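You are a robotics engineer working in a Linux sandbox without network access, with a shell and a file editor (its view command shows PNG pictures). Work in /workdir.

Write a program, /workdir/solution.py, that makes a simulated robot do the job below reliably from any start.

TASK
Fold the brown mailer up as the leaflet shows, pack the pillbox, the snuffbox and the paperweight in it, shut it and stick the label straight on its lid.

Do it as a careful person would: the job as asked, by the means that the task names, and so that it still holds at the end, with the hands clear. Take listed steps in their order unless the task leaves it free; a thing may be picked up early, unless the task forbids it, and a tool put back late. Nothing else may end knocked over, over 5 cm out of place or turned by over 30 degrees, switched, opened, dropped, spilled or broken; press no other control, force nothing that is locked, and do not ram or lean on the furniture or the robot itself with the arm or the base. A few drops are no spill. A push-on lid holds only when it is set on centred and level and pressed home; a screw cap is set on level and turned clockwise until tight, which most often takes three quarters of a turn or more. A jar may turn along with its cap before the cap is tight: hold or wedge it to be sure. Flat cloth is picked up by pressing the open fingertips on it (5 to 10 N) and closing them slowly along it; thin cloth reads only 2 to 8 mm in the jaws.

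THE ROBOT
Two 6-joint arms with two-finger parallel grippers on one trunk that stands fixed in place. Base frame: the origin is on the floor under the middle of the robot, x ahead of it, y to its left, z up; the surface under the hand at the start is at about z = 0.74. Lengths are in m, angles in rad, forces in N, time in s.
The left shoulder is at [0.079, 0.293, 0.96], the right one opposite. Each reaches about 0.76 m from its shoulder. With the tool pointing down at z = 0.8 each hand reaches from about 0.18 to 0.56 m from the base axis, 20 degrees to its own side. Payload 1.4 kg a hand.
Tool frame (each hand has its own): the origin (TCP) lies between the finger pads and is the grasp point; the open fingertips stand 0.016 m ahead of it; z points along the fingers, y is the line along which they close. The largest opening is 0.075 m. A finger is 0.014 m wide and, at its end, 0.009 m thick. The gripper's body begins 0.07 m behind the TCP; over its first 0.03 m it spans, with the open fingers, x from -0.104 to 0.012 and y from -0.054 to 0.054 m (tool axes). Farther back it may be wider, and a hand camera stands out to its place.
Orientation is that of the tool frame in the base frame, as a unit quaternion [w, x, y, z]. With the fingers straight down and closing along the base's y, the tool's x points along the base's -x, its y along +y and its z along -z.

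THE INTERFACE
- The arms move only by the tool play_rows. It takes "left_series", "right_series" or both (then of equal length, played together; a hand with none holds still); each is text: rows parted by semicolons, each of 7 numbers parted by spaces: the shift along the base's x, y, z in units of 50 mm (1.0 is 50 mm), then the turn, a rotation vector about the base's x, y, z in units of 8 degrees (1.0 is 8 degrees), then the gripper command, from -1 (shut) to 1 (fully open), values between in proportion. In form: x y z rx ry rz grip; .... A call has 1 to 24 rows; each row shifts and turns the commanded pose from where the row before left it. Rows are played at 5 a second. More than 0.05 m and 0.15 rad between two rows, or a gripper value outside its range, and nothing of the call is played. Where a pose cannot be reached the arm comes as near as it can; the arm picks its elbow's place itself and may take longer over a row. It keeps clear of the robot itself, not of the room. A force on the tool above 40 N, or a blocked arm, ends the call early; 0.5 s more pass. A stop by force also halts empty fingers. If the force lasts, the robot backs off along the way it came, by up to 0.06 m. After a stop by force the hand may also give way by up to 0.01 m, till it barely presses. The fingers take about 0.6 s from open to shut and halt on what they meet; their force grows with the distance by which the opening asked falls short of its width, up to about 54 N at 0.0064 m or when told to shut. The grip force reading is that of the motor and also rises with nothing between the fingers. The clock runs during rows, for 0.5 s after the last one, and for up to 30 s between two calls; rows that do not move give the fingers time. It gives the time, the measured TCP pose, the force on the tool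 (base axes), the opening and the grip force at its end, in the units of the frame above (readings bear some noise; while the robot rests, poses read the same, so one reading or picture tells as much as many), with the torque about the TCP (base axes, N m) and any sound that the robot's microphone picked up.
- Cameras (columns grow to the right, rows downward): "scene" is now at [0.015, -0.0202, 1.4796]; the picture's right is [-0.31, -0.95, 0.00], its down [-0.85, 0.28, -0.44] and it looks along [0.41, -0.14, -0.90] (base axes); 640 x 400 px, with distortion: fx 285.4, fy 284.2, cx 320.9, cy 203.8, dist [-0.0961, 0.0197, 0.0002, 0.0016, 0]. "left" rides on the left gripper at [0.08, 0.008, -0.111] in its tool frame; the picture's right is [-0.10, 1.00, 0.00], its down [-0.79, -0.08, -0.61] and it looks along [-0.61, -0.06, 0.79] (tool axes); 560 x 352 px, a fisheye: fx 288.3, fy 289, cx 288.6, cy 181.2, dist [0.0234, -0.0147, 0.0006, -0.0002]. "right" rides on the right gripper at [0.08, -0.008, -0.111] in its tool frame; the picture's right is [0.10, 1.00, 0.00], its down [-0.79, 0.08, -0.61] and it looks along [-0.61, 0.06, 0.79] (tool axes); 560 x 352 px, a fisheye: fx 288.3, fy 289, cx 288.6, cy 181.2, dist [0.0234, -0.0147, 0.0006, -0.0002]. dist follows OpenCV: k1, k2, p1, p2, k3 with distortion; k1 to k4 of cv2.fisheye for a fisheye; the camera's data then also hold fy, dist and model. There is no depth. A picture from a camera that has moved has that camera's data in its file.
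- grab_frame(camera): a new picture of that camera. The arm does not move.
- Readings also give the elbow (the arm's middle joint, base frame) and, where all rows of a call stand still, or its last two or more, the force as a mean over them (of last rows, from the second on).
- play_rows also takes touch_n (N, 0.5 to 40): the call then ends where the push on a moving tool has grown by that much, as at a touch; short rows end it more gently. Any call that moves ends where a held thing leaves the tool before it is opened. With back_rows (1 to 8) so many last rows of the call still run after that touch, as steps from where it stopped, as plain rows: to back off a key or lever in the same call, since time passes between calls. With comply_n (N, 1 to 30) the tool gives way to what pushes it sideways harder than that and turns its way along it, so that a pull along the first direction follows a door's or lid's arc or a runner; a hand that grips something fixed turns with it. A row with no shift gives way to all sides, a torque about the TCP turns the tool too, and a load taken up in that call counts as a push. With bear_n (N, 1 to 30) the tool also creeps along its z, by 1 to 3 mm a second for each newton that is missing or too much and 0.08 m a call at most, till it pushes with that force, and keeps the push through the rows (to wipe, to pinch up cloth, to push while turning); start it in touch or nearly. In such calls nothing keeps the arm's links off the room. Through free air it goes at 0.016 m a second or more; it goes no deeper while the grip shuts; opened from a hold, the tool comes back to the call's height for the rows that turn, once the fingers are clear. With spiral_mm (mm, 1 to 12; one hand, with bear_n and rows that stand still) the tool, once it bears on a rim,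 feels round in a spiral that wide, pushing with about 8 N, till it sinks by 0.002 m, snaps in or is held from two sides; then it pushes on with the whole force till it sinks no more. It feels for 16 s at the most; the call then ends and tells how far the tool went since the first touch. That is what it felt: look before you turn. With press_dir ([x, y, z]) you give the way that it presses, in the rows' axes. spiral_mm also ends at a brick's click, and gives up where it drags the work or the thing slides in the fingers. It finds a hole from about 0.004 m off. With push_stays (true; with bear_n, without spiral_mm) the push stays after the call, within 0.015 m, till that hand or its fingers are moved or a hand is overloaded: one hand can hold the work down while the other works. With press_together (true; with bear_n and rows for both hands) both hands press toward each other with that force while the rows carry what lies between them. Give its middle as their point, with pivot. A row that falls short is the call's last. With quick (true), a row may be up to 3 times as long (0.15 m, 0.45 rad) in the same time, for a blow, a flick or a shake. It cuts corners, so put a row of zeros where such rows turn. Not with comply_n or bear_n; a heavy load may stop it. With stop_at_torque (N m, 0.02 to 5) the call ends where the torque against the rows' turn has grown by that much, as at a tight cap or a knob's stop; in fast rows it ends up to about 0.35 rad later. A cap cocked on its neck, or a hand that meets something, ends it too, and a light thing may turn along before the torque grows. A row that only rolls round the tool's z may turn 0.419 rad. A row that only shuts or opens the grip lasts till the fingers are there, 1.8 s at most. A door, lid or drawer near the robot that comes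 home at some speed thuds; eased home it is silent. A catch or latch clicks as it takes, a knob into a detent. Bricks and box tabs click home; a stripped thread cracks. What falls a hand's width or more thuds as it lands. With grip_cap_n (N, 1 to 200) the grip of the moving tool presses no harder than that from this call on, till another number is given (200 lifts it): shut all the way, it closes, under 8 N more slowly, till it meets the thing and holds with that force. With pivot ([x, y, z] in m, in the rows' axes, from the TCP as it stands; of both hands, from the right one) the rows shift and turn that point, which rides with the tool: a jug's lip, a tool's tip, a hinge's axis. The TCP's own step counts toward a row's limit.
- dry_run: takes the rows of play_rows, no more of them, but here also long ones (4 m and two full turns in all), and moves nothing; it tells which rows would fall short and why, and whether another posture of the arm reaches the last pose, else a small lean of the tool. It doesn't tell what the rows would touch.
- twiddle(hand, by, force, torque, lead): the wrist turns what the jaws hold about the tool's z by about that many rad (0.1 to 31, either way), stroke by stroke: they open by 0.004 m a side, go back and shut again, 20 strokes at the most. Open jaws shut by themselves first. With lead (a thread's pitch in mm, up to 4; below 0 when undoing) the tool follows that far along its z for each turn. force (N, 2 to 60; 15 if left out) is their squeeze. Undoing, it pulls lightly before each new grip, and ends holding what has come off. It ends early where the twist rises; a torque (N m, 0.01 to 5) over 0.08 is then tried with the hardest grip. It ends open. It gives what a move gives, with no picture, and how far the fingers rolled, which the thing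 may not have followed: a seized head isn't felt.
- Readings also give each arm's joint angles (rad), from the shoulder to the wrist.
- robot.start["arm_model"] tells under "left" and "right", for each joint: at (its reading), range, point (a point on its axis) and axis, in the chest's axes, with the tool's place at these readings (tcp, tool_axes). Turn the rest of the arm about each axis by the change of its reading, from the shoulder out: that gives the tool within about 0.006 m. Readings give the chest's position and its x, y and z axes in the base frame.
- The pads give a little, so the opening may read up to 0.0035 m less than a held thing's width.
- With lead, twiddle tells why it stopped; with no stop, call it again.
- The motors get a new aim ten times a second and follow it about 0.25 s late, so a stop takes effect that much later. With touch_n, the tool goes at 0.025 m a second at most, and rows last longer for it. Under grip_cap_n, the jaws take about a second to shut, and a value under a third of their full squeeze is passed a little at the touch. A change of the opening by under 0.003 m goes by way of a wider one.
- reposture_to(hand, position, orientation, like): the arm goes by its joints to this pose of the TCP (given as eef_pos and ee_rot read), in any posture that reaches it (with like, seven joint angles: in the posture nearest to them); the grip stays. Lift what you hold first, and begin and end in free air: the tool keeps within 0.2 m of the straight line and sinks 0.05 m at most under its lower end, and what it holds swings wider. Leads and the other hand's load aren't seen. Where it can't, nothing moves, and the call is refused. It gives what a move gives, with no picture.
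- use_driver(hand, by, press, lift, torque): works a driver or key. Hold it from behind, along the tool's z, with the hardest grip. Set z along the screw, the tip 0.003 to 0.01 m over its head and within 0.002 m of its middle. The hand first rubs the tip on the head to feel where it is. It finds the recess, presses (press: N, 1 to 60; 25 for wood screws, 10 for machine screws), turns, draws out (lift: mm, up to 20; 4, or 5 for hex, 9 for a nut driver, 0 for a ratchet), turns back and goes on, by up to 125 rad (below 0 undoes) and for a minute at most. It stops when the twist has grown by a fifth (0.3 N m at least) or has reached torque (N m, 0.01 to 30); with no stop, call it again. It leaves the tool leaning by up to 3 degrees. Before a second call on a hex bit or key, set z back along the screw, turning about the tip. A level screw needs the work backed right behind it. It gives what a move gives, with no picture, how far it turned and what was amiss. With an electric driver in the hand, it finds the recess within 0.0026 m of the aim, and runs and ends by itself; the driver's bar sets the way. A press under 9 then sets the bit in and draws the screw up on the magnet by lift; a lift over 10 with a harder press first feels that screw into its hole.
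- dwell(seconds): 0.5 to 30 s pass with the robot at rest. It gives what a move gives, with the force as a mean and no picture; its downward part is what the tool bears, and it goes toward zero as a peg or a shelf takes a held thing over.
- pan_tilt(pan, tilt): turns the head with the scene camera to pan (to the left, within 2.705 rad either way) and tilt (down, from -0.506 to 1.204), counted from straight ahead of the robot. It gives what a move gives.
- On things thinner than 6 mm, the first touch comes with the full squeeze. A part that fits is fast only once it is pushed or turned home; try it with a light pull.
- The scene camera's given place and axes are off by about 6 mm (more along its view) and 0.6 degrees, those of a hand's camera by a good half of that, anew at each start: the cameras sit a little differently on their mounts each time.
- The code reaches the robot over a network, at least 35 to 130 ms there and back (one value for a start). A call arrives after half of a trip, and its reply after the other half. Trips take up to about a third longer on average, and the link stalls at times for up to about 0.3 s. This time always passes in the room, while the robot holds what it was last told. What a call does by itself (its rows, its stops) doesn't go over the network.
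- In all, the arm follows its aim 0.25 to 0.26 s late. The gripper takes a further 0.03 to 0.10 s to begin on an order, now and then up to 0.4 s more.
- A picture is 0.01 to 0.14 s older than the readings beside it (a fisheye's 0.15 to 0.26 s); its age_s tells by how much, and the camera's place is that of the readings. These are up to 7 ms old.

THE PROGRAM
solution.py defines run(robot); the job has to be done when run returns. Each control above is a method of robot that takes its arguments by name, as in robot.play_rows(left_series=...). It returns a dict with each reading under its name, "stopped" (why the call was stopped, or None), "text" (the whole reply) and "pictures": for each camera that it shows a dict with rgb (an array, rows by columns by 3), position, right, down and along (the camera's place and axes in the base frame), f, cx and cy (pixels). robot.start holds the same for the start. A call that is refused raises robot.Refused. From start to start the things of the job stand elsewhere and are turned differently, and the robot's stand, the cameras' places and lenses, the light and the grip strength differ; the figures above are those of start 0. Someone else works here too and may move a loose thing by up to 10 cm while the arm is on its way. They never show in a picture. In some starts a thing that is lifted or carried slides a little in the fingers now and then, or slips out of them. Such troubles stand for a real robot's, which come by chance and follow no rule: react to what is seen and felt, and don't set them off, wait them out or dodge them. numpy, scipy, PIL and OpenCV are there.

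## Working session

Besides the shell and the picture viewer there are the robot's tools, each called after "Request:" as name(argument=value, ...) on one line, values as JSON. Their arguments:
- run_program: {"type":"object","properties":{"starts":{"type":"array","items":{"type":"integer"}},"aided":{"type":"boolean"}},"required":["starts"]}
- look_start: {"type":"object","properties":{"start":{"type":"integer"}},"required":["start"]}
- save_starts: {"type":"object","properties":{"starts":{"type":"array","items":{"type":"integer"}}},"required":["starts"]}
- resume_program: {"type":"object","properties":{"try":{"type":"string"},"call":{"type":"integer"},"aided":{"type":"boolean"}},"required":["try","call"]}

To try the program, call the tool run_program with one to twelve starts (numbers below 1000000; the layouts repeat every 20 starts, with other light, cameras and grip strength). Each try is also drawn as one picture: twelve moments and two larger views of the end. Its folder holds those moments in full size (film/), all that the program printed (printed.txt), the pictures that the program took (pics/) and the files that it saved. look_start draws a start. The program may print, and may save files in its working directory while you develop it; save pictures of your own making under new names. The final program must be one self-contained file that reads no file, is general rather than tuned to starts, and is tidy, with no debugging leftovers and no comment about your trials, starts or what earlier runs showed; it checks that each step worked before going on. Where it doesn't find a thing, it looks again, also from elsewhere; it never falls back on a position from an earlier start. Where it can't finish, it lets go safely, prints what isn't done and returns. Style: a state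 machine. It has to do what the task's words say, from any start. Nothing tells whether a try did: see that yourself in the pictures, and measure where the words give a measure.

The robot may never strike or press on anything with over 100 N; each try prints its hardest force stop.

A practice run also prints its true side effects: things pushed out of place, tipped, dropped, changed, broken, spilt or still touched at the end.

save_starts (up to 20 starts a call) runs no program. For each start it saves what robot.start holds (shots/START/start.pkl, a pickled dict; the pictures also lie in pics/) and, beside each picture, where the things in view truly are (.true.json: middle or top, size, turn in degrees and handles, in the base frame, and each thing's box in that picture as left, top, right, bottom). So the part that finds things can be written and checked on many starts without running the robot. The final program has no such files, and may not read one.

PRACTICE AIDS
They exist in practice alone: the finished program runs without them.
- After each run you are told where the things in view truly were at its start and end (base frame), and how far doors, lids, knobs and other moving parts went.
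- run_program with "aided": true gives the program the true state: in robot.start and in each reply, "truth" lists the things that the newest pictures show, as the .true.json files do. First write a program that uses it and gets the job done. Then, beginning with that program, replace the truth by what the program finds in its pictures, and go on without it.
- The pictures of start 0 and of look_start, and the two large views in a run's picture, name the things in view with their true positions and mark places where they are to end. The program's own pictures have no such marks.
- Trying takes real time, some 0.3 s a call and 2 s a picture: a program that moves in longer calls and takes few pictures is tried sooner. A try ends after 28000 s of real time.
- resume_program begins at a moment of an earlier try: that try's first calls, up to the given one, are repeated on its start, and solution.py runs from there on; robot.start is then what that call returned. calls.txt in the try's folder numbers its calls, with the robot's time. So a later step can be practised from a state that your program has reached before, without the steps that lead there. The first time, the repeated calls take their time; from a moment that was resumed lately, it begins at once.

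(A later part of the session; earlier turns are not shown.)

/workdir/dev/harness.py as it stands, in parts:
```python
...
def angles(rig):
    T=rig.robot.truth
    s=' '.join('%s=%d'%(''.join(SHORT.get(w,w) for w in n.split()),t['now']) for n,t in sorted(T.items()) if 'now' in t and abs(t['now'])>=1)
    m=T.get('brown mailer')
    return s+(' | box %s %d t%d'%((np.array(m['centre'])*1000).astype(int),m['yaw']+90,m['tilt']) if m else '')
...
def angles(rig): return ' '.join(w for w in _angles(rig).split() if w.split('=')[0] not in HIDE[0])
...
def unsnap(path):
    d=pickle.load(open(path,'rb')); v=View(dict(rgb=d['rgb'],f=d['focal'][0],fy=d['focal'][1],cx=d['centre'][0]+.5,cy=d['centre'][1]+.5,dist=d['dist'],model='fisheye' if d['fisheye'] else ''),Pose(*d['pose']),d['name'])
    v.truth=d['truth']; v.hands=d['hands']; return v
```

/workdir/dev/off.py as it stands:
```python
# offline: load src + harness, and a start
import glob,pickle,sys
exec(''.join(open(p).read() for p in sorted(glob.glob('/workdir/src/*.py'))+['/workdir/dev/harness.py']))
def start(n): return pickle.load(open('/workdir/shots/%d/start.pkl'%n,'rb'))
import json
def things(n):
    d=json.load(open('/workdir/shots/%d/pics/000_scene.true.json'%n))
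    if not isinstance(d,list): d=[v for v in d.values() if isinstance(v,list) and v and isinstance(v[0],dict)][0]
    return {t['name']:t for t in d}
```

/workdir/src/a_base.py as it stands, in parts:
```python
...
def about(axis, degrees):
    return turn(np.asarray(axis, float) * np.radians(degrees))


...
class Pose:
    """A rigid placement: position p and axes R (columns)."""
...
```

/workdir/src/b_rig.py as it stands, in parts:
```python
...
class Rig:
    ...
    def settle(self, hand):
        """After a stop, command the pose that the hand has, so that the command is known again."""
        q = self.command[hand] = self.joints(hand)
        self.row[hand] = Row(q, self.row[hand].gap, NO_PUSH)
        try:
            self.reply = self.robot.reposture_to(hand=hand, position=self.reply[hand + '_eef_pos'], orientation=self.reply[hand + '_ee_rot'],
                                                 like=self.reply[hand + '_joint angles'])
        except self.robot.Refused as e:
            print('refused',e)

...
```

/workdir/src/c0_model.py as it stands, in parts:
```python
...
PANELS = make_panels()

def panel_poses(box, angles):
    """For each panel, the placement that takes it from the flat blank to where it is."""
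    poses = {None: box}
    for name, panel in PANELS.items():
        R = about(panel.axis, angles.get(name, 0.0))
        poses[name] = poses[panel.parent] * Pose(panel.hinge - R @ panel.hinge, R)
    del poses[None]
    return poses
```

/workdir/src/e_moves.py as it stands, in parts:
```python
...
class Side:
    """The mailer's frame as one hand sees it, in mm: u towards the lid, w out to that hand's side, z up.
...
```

```bash
cd /workdir; cat > /tmp/t.py <<'E'
exec(open('/workdir/dev/off.py').read())
for n,t in things(16).items(): print(n,t)
v=unsnap('/workdir/runs/076_start16/snap_s0.pkl')
for n,t in v.truth.items(): print(n,t)
E
python3 /tmp/t.py | cut -c1-330; ls runs/083*; ls runs | tail -5; du -sh runs; df -h /workdir | tail -1
```

```text
brown mailer {'name': 'brown mailer', 'centre': [0.369, -0.034, 0.741], 'size': [0.196, 0.103, 0.003], 'yaw': -101.0, 'tilt': 0, 'foot_top_z': [0.74, 0.743], 'box': [293, 196, 369, 239]}
pillbox {'name': 'pillbox', 'centre': [0.295, 0.306, 0.751], 'size': [0.04, 0.04, 0.022], 'yaw': -124.0, 'tilt': 0, 'foot_top_z': [0.74, 0.762], 'box': [194, 241, 212, 258]}
brown mailer inside {'name': 'brown mailer inside', 'top': [0.373, -0.035, 0.743], 'size': [0.152, 0.076], 'yaw': -101.0}
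snuffbox {'name': 'snuffbox', 'centre': [0.502, 0.289, 0.751], 'size': [0.034, 0.05, 0.022], 'yaw': -43.0, 'tilt': 0, 'foot_top_z': [0.74, 0.762]}
paperweight {'name': 'paperweight', 'centre': [0.364, 0.264, 0.751], 'size': [0.038, 0.038, 0.023], 'yaw': -109.0, 'tilt': 0, 'foot_top_z': [0.74, 0.763], 'box': [213, 218, 229, 232]}
label {'name': 'label', 'centre': [0.346, -0.382, 0.815], 'size': [0.05, 0.075, 0.0], 'yaw': -68.0, 'tilt': 0, 'foot_top_z': [0.815, 0.816], 'box': [454, 189, 487, 220]}
label feeder {'name': 'label feeder', 'centre': [0.388, -0.365, 0.777], 'size': [0.12, 0.118, 0.075], 'yaw': -68.0, 'tilt': 0, 'foot_top_z': [0.74, 0.815], 'box': [420, 166, 489, 227]}
brown mailer left front ear {'name': 'brown mailer left front ear', 'centre': [0.316, 0.096, 0.741], 'handles': [[0.323, 0.112, 0.741]], 'moves': 'turns', 'axis': [0.98, -0.2, 0.0], 'pivot': [0.31, 0.075, 0.741], 'now': -0.0, 'shut_open': [90.0, 0.0], 'box': [273, 230, 294, 249]}
brown mailer left inner wall {'name': 'brown mailer left inner wall', 'centre': [0.406, 0.149, 0.741], 'handles': [[0.41, 0.168, 0.741]], 'moves': 'turns', 'axis': [0.98, -0.2, 0.0], 'pivot': [0.401, 0.123, 0.741], 'now': -0.0, 'shut_open': [90.0, 0.0], 'box': [251, 194, 277, 227]}
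brown mailer left wall top {'name': 'brown mailer left wall top', 'centre': [0.4, 0.12, 0.741], 'moves': 'turns', 'axis': [0.98, -0.2, 0.0], 'pivot': [0.399, 0.117, 0.741], 'now': -0.0, 'shut_open': [90.0, 0.0], 'box': [270, 195, 280, 227]}
brown mailer left outer wall {'name': 'brown mailer left outer wall', 'centre': [0.394, 0.09, 0.741], 'moves': 'turns', 'axis': [0.98, -0.2, 0.0], 'pivot': [0.389, 0.063, 0.741], 'now': -0.0, 'shut_open': [90.0, 0.0], 'box': [272, 194, 299, 231]}
brown mailer front wall {'name': 'brown mailer front wall', 'centre': [0.292, -0.018, 0.741], 'moves': 'turns', 'axis': [0.2, 0.98, 0.0], 'pivot': [0.319, -0.024, 0.741], 'now': 0.0, 'shut_open': [90.0, 0.0], 'box': [289, 231, 366, 260]}
brown mailer left back ear {'name': 'brown mailer left back ear', 'centre': [0.469, 0.066, 0.741], 'handles': [[0.468, 0.084, 0.741]], 'moves': 'turns', 'axis': [0.98, -0.2, 0.0], 'pivot': [0.466, 0.044, 0.741], 'now': 0.0, 'shut_open': [90.0, 0.0], 'box': [284, 180, 303, 196]}
brown mailer right inner wall {'name': 'brown mailer right inner wall', 'centre': [0.333, -0.217, 0.741], 'handles': [[0.329, -0.236, 0.741]], 'moves': 'turns', 'axis': [-0.98, 0.2, 0.0], 'pivot': [0.338, -0.191, 0.741], 'now': 0.0, 'shut_open': [90.0, 0.0], 'box': [390, 208, 412, 243]}
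brown mailer back wall {'name': 'brown mailer back wall', 'centre': [0.447, -0.049, 0.741], 'moves': 'turns', 'axis': [-0.2, -0.98, 0.0], 'pivot': [0.42, -0.044, 0.741], 'now': -0.0, 'shut_open': [90.0, 0.0], 'box': [300, 180, 370, 204]}
brown mailer right wall top {'name': 'brown mailer right wall top', 'centre': [0.339, -0.188, 0.741], 'moves': 'turns', 'axis': [-0.98, 0.2, 0.0], 'pivot': [0.339, -0.184, 0.741], 'now': -0.0, 'shut_open': [90.0, 0.0], 'box': [388, 208, 392, 241]}
brown mailer {'name': 'brown mailer', 'centre': [0.412, 0.005, 0.741], 'size': [0.196, 0.103, 0.003], 'yaw': -91.0, 'tilt': 0, 'foot_top_z': [0.74, 0.743]}
pillbox {'name': 'pillbox', 'centre': [0.295, 0.306, 0.751], 'size': [0.04, 0.04, 0.022], 'yaw': -124.0, 'tilt': 0, 'foot_top_z': [0.74, 0.762]}
inside {'name': 'brown mailer inside', 'top': [0.416, 0.005, 0.743], 'size': [0.152, 0.076], 'yaw': -91.0}
snuffbox {'name': 'snuffbox', 'centre': [0.502, 0.289, 0.751], 'size': [0.034, 0.05, 0.022], 'yaw': -43.0, 'tilt': 0, 'foot_top_z': [0.74, 0.762]}
paperweight {'name': 'paperweight', 'centre': [0.364, 0.264, 0.751], 'size': [0.038, 0.038, 0.023], 'yaw': -109.0, 'tilt': 0, 'foot_top_z': [0.74, 0.763]}
label {'name': 'label', 'centre': [0.345, -0.383, 0.815], 'size': [0.05, 0.075, 0.0], 'yaw': -68.0, 'tilt': 0, 'foot_top_z': [0.815, 0.816]}
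label feeder {'name': 'label feeder', 'centre': [0.387, -0.365, 0.777], 'size': [0.12, 0.118, 0.075], 'yaw': -68.0, 'tilt': 0, 'foot_top_z': [0.74, 0.815]}
left lid wing {'name': 'brown mailer left lid wing', 'centre': [0.47, 0.111, 0.847], 'handles': [[0.471, 0.129, 0.857]], 'moves': 'turns', 'axis': [0.04, 0.0, 1.0], 'pivot': [0.47, 0.091, 0.845], 'now': 0.0, 'shut_open': [90.0, 0.0]}
left wall top {'name': 'brown mailer left wall top', 'centre': [0.414, 0.1, 0.797], 'moves': 'turns', 'axis': [1.0, -0.02, 0.0], 'pivot': [0.414, 0.104, 0.796], 'now': 85.3, 'shut_open': [90.0, 0.0]}
right lid wing {'name': 'brown mailer right lid wing', 'centre': [0.466, -0.103, 0.847], 'handles': [[0.466, -0.121, 0.857]], 'moves': 'turns', 'axis': [-0.04, 0.0, -1.0], 'pivot': [0.467, -0.083, 0.845], 'now': 1.4, 'shut_open': [90.0, 0.0]}
right wall top {'name': 'brown mailer right wall top', 'centre': [0.41, -0.09, 0.797], 'moves': 'turns', 'axis': [-1.0, 0.02, 0.0], 'pivot': [0.41, -0.094, 0.796], 'now': 84.4, 'shut_open': [90.0, 0.0]}
left outer wall {'name': 'brown mailer left outer wall', 'centre': [0.414, 0.104, 0.769], 'moves': 'turns', 'axis': [1.0, -0.02, 0.0], 'pivot': [0.414, 0.103, 0.741], 'now': 89.5, 'shut_open': [90.0, 0.0]}
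left inner wall {'name': 'brown mailer left inner wall', 'centre': [0.414, 0.097, 0.77], 'handles': [[0.414, 0.096, 0.751]], 'moves': 'turns', 'axis': [1.0, -0.02, 0.0], 'pivot': [0.414, 0.097, 0.797], 'now': 93.9, 'shut_open': [90.0, 0.0]}
right outer wall {'name': 'brown mailer right outer wall', 'centre': [0.41, -0.093, 0.769], 'moves': 'turns', 'axis': [-1.0, 0.02, 0.0], 'pivot': [0.41, -0.093, 0.741], 'now': 89.5, 'shut_open': [90.0, 0.0]}
right inner wall {'name': 'brown mailer right inner wall', 'centre': [0.41, -0.086, 0.77], 'handles': [[0.41, -0.086, 0.751]], 'moves': 'turns', 'axis': [-1.0, 0.02, 0.0], 'pivot': [0.41, -0.087, 0.797], 'now': 94.8, 'shut_open': [90.0, 0.0]}
left back ear {'name': 'brown mailer left back ear', 'centre': [0.444, 0.1, 0.769], 'handles': [[0.427, 0.1, 0.766]], 'moves': 'turns', 'axis': [0.05, 0.0, 1.0], 'pivot': [0.467, 0.099, 0.77], 'now': 89.4, 'shut_open': [90.0, 0.0]}
calls.txt
film
film.png
p17.pkl
pics
printed.txt
snap_back1.pkl
snap_back2.pkl
snap_back3.pkl
snap_laid.pkl
snap_lay13.pkl
snap_lay20.pkl
snap_lay30.pkl
snap_lay41.pkl
snap_lay50.pkl
snap_lay8.pkl
snap_opened.pkl
snap_pin1.pkl
snap_pin2.pkl
solution.py
079_start16
080_start16
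081_start16
082_start16
083_start16
606M	runs
/dev/vda        252G  2.1G   80G   3% /
```

View /workdir/v/top.png

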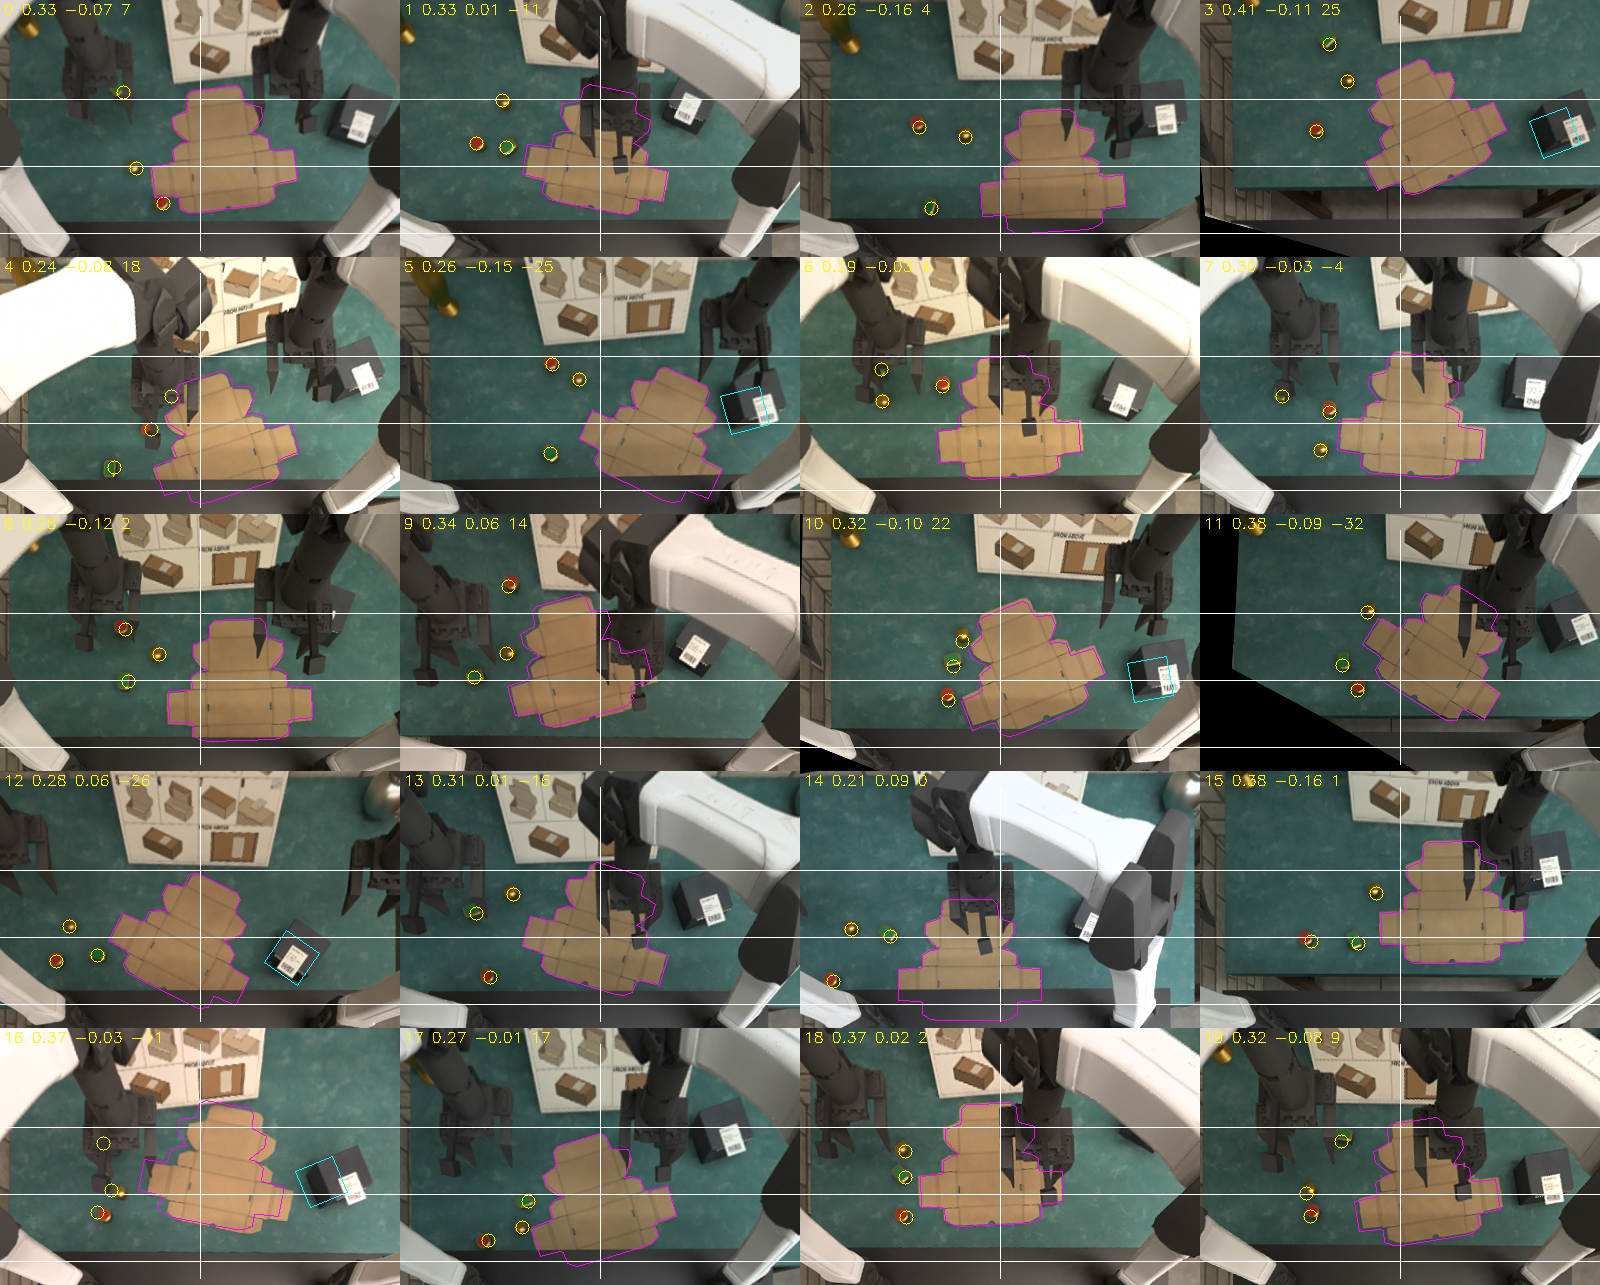

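```bash
cd /workdir; cat dev/g12.py; cat > /tmp/t.py <<'E'
exec(open('/workdir/dev/off.py').read())
for n in range(20):
    T=things(n); S=start(n)
    f=lambda k:(('%4d %4d %4d'%(T[k]['centre'][0]*1000,T[k]['centre'][1]*1000,T[k]['yaw'])) if k in T else '   ?    ?    ?')
    print('%2d'%n,'|'.join(f(k) for k in ('brown mailer','pillbox','paperweight','snuffbox','label','label feeder')),np.array(S['left_eef_pos'])*100,np.array(S['right_eef_pos'])*100, [k for k in T if 'mailer' not in k and k not in('pillbox','paperweight','snuffbox','label','label feeder')])
E
python3 /tmp/t.py
```

```text
exec(open('/workdir/dev/opt.py').read())
HP=np.vstack([p.v for p in BODY.values()])
def marg(h,pose,gap):
    q,miss=ARMS[h].solve(pose,ARMS[h].home,true=False)
    if miss>1e-3: return -99
    lim=ARMS[h].limits; m=np.degrees(np.minimum(q-lim[:,0],lim[:,1]-q).min())
    if m<4: return m*2
    return min(m*2,blockm(h,q,gap)[0]+8,(pose.apply(HP)[:,2].min()-TABLE_Z)*1000)
cases=[(n,things(n)['label']) for n in range(20)]
cases=[(n,Pose.level(*t['centre'][:2],t['yaw']+90,0.815)) for n,t in cases]+[('box%d'%x,Pose.level(x/1000,-0.026,0,0.806)) for x in (385,430)]
leans=(-75,-60,-45,-30,0,30,60,75)
import sys
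h=sys.argv[1]
print('                   ',*['%3d'%l for l in leans]*2)
for n,L in cases:
    S=Side(L,h); out=[]
    for yaw in (90,-90):
      for lean in leans:
        best='  -'
        for p in (75,65,55,45,35,25):
            if all(marg(h,S.pose((u,0,3),(yaw,0,0,0))*Pose(R=S.pose((0,0,0),(yaw,0,0,0)).R.T@L.R@about(EY,-p)@L.R.T@S.pose((0,0,0),(yaw,0,lean,0)).R),0.02)>=8 for u in (-26,-45)): best='%3d'%p; break
        out.append(best)
    print('%6s %4d %4d %4d'%(n,L.p[0]*1000,L.p[1]*1000,L.yaw),*out)
 0  330  -73  -83| 241  110  -53| 346  192  153| 573  230   42| 425 -435 -109|   ?    ?    ? [35.9 17.1 95.6] [ 35.5 -17.3  95.4] []
 1  332   15 -101| 419  370 -180| 547  294  164| 407  280   41| 478 -236 -115|   ?    ?    ? [26.1 58.7 95.5] [27.1 -2.4 98.6] []
 2  262 -159  -86| 466  242   96| 438  104  -84| 224  207   72| 438 -447  -83|   ?    ?    ? [28.2 42.9 97.7] [ 28.5 -17.3 101. ] []
 3  410 -106  -65| 456  249 -122| 605  156 -146| 718  213   43| 408 -481  -69| 451 -465  -69 [27.  45.2 95.6] [ 31.4 -53.7  95.5] []
 4  245  -82  -72| 333  146   63| 431   85  139| 218  257  -94| 445 -456  -68|   ?    ?    ? [26.7  5.6 95.6] [ 33.9 -20.3  95.4] []
 5  257 -151 -115| 526  141   35| 482   62  169| 260  148  128| 345 -448  -75| 389 -436  -75 [29.3 41.4 95.4] [ 35.  -26.2  95.5] []
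 6  295  -26  -86| 462  172   75| 416  352 -119| 511  357  -85| 375 -325 -112|   ?    ?    ? [33.3 21.6 95.4] [27.1 -3.9 98.1] []
 7  300  -30  -94| 383  213  -12| 268  238   43| 431  354 -105| 389 -351  -97|   ?    ?    ? [34.5 18.3 95.4] [32.6 -7.5 95.4] []
 8  278 -121  -88| 503  223   82| 428  123  178| 347  216   85| 480 -330 -111|   ?    ?    ? [35.7 17.2 95.5] [ 29.4 -15.8 100.4] []
 9  344   60  -75| 632  274   78| 433  281 -127| 359  376   16| 403 -240 -123|   ?    ?    ? [29.1 26.4 97.7] [26.6 -5.8 95.4] []
10  324 -100  -68| 289  154  179| 469  112   85| 391  140   11| 309 -460  -80| 353 -452  -80 [28.2 43.2 95.3] [ 36.4 -26.6  95.5] []
11  383  -94 -122| 321  127 -168| 553   97  103| 396  172   95| 454 -501  -68|   ?    ?    ? [ 28.3  43.5 100.2] [ 28.1 -17.9 101.4] []
12  285   63 -117| 279  430   85| 383  391 -144| 295  307  -13| 251 -250 -125| 288 -276 -125 [36.  36.  95.5] [ 31.4 -35.4  94.9] []
13  310   14 -106| 230  329 -107| 480  260  -49| 422  371 -162| 393 -310  -72|   ?    ?    ? [29.1 26.8 99.6] [27.  -4.5 95.5] []
14  208   90  -90| 218  499  -69| 376  444  172| 355  329  148| 334 -255 -115|   ?    ?    ? [29.6 45.5 97.7] [27.1  3.5 95.5] []
15  380 -159  -89| 337  266 -116| 482   71  167| 332  126  -69| 494 -409  -79|   ?    ?    ? [28.3 43.  95.3] [ 34.7 -18.7  95.5] []
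16  369  -34 -101| 295  306 -124| 364  264 -109| 502  289  -43| 346 -382  -68| 388 -365  -68 [29.6 15.5 98.9] [ 28.4 -43.4  99.3] []
17  270  -12  -73| 213  335  -85| 252  232  -21| 329  216   19| 463 -358  -71|   ?    ?    ? [32.7 22.2 95.5] [ 31.7 -10.2  95.5] []
18  366   24  -88| 281  282  143| 480  285  120| 400  284  130| 505 -415 -120|   ?    ?    ? [35.8 27.1 95.5] [26.4 -6.9 99.5] []
19  318  -82  -81| 286  268  -89| 353  280   43| 509  176   -7| 326 -406  -80|   ?    ?    ? [ 28.9  16.7 101.8] [26.1 -7.9 98.7] []
```

```bash
cd /workdir; mkdir -p old; cp -r src old/src_ctx8; cp -r dev old/dev_ctx8
python3 - <<'E'
import re
def sub(path,pairs):
    s=open(path).read()
    for a,b in pairs:
        assert a in s,(path,a)
        s=s.replace(a,b)
    open(path,'w').write(s)
import glob
for p in glob.glob('src/*.py'):
    s=open(p).read()
    s=re.sub(r"; l?st\(rig,[^\n]*",'',s)
    s=re.sub(r"; print\('  start',offset\)",'',s)
    s=re.sub(r"\n *print\([^\n]*",'',s) if 'b_rig' not in p else s
    open(p,'w').write(s)
sub('src/b_rig.py',[("""        except self.robot.Refused as e:
            print('refused',e)""","""        except self.robot.Refused:
            pass""")])
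s=open('src/c0_model.py').read()
s=s[:s.index('def panel_poses')]+'''class Mailer:
    """Where the mailer stands and how far each of its hinges is folded (degrees)."""

    def __init__(self, pose, angles=()):
        self.pose = pose
        self.angles = dict.fromkeys(PANELS, 0.0) | dict(angles)

    def __getitem__(self, name):
        return self.angles[name]

    def folded(self, angles):
        return Mailer(self.pose, self.angles | angles)

    def side(self, hand):
        return Side(self.pose, hand)

    def panel_poses(self):
        """For each panel, the placement that takes it from the flat blank to where it is."""
        poses = {None: self.pose}
        for name, panel in PANELS.items():
            R = about(panel.axis, self[name])
            poses[name] = poses[panel.parent] * Pose(panel.hinge - R @ panel.hinge, R)
        del poses[None]
        return poses
'''
open('src/c0_model.py','w').write(s)
E
grep -n "scene(\|print\|st(" src/*.py | grep -v "dist\|Rest\|list(\|first\|last(" 
```

```text
src/g_sides.py:24:        scene(box,(hand+' back ear',hand+' front ear'),**state)
src/g_sides.py:26:        state[f'{hand} {wall} ear']=90; scene(box,**state)
src/h_lid.py:108:        scene(side.box,('tuck','lid'),**{**STATE,'lid':key[0],'tuck':min(key[1],110 if key[0]>72 else 200)})
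```

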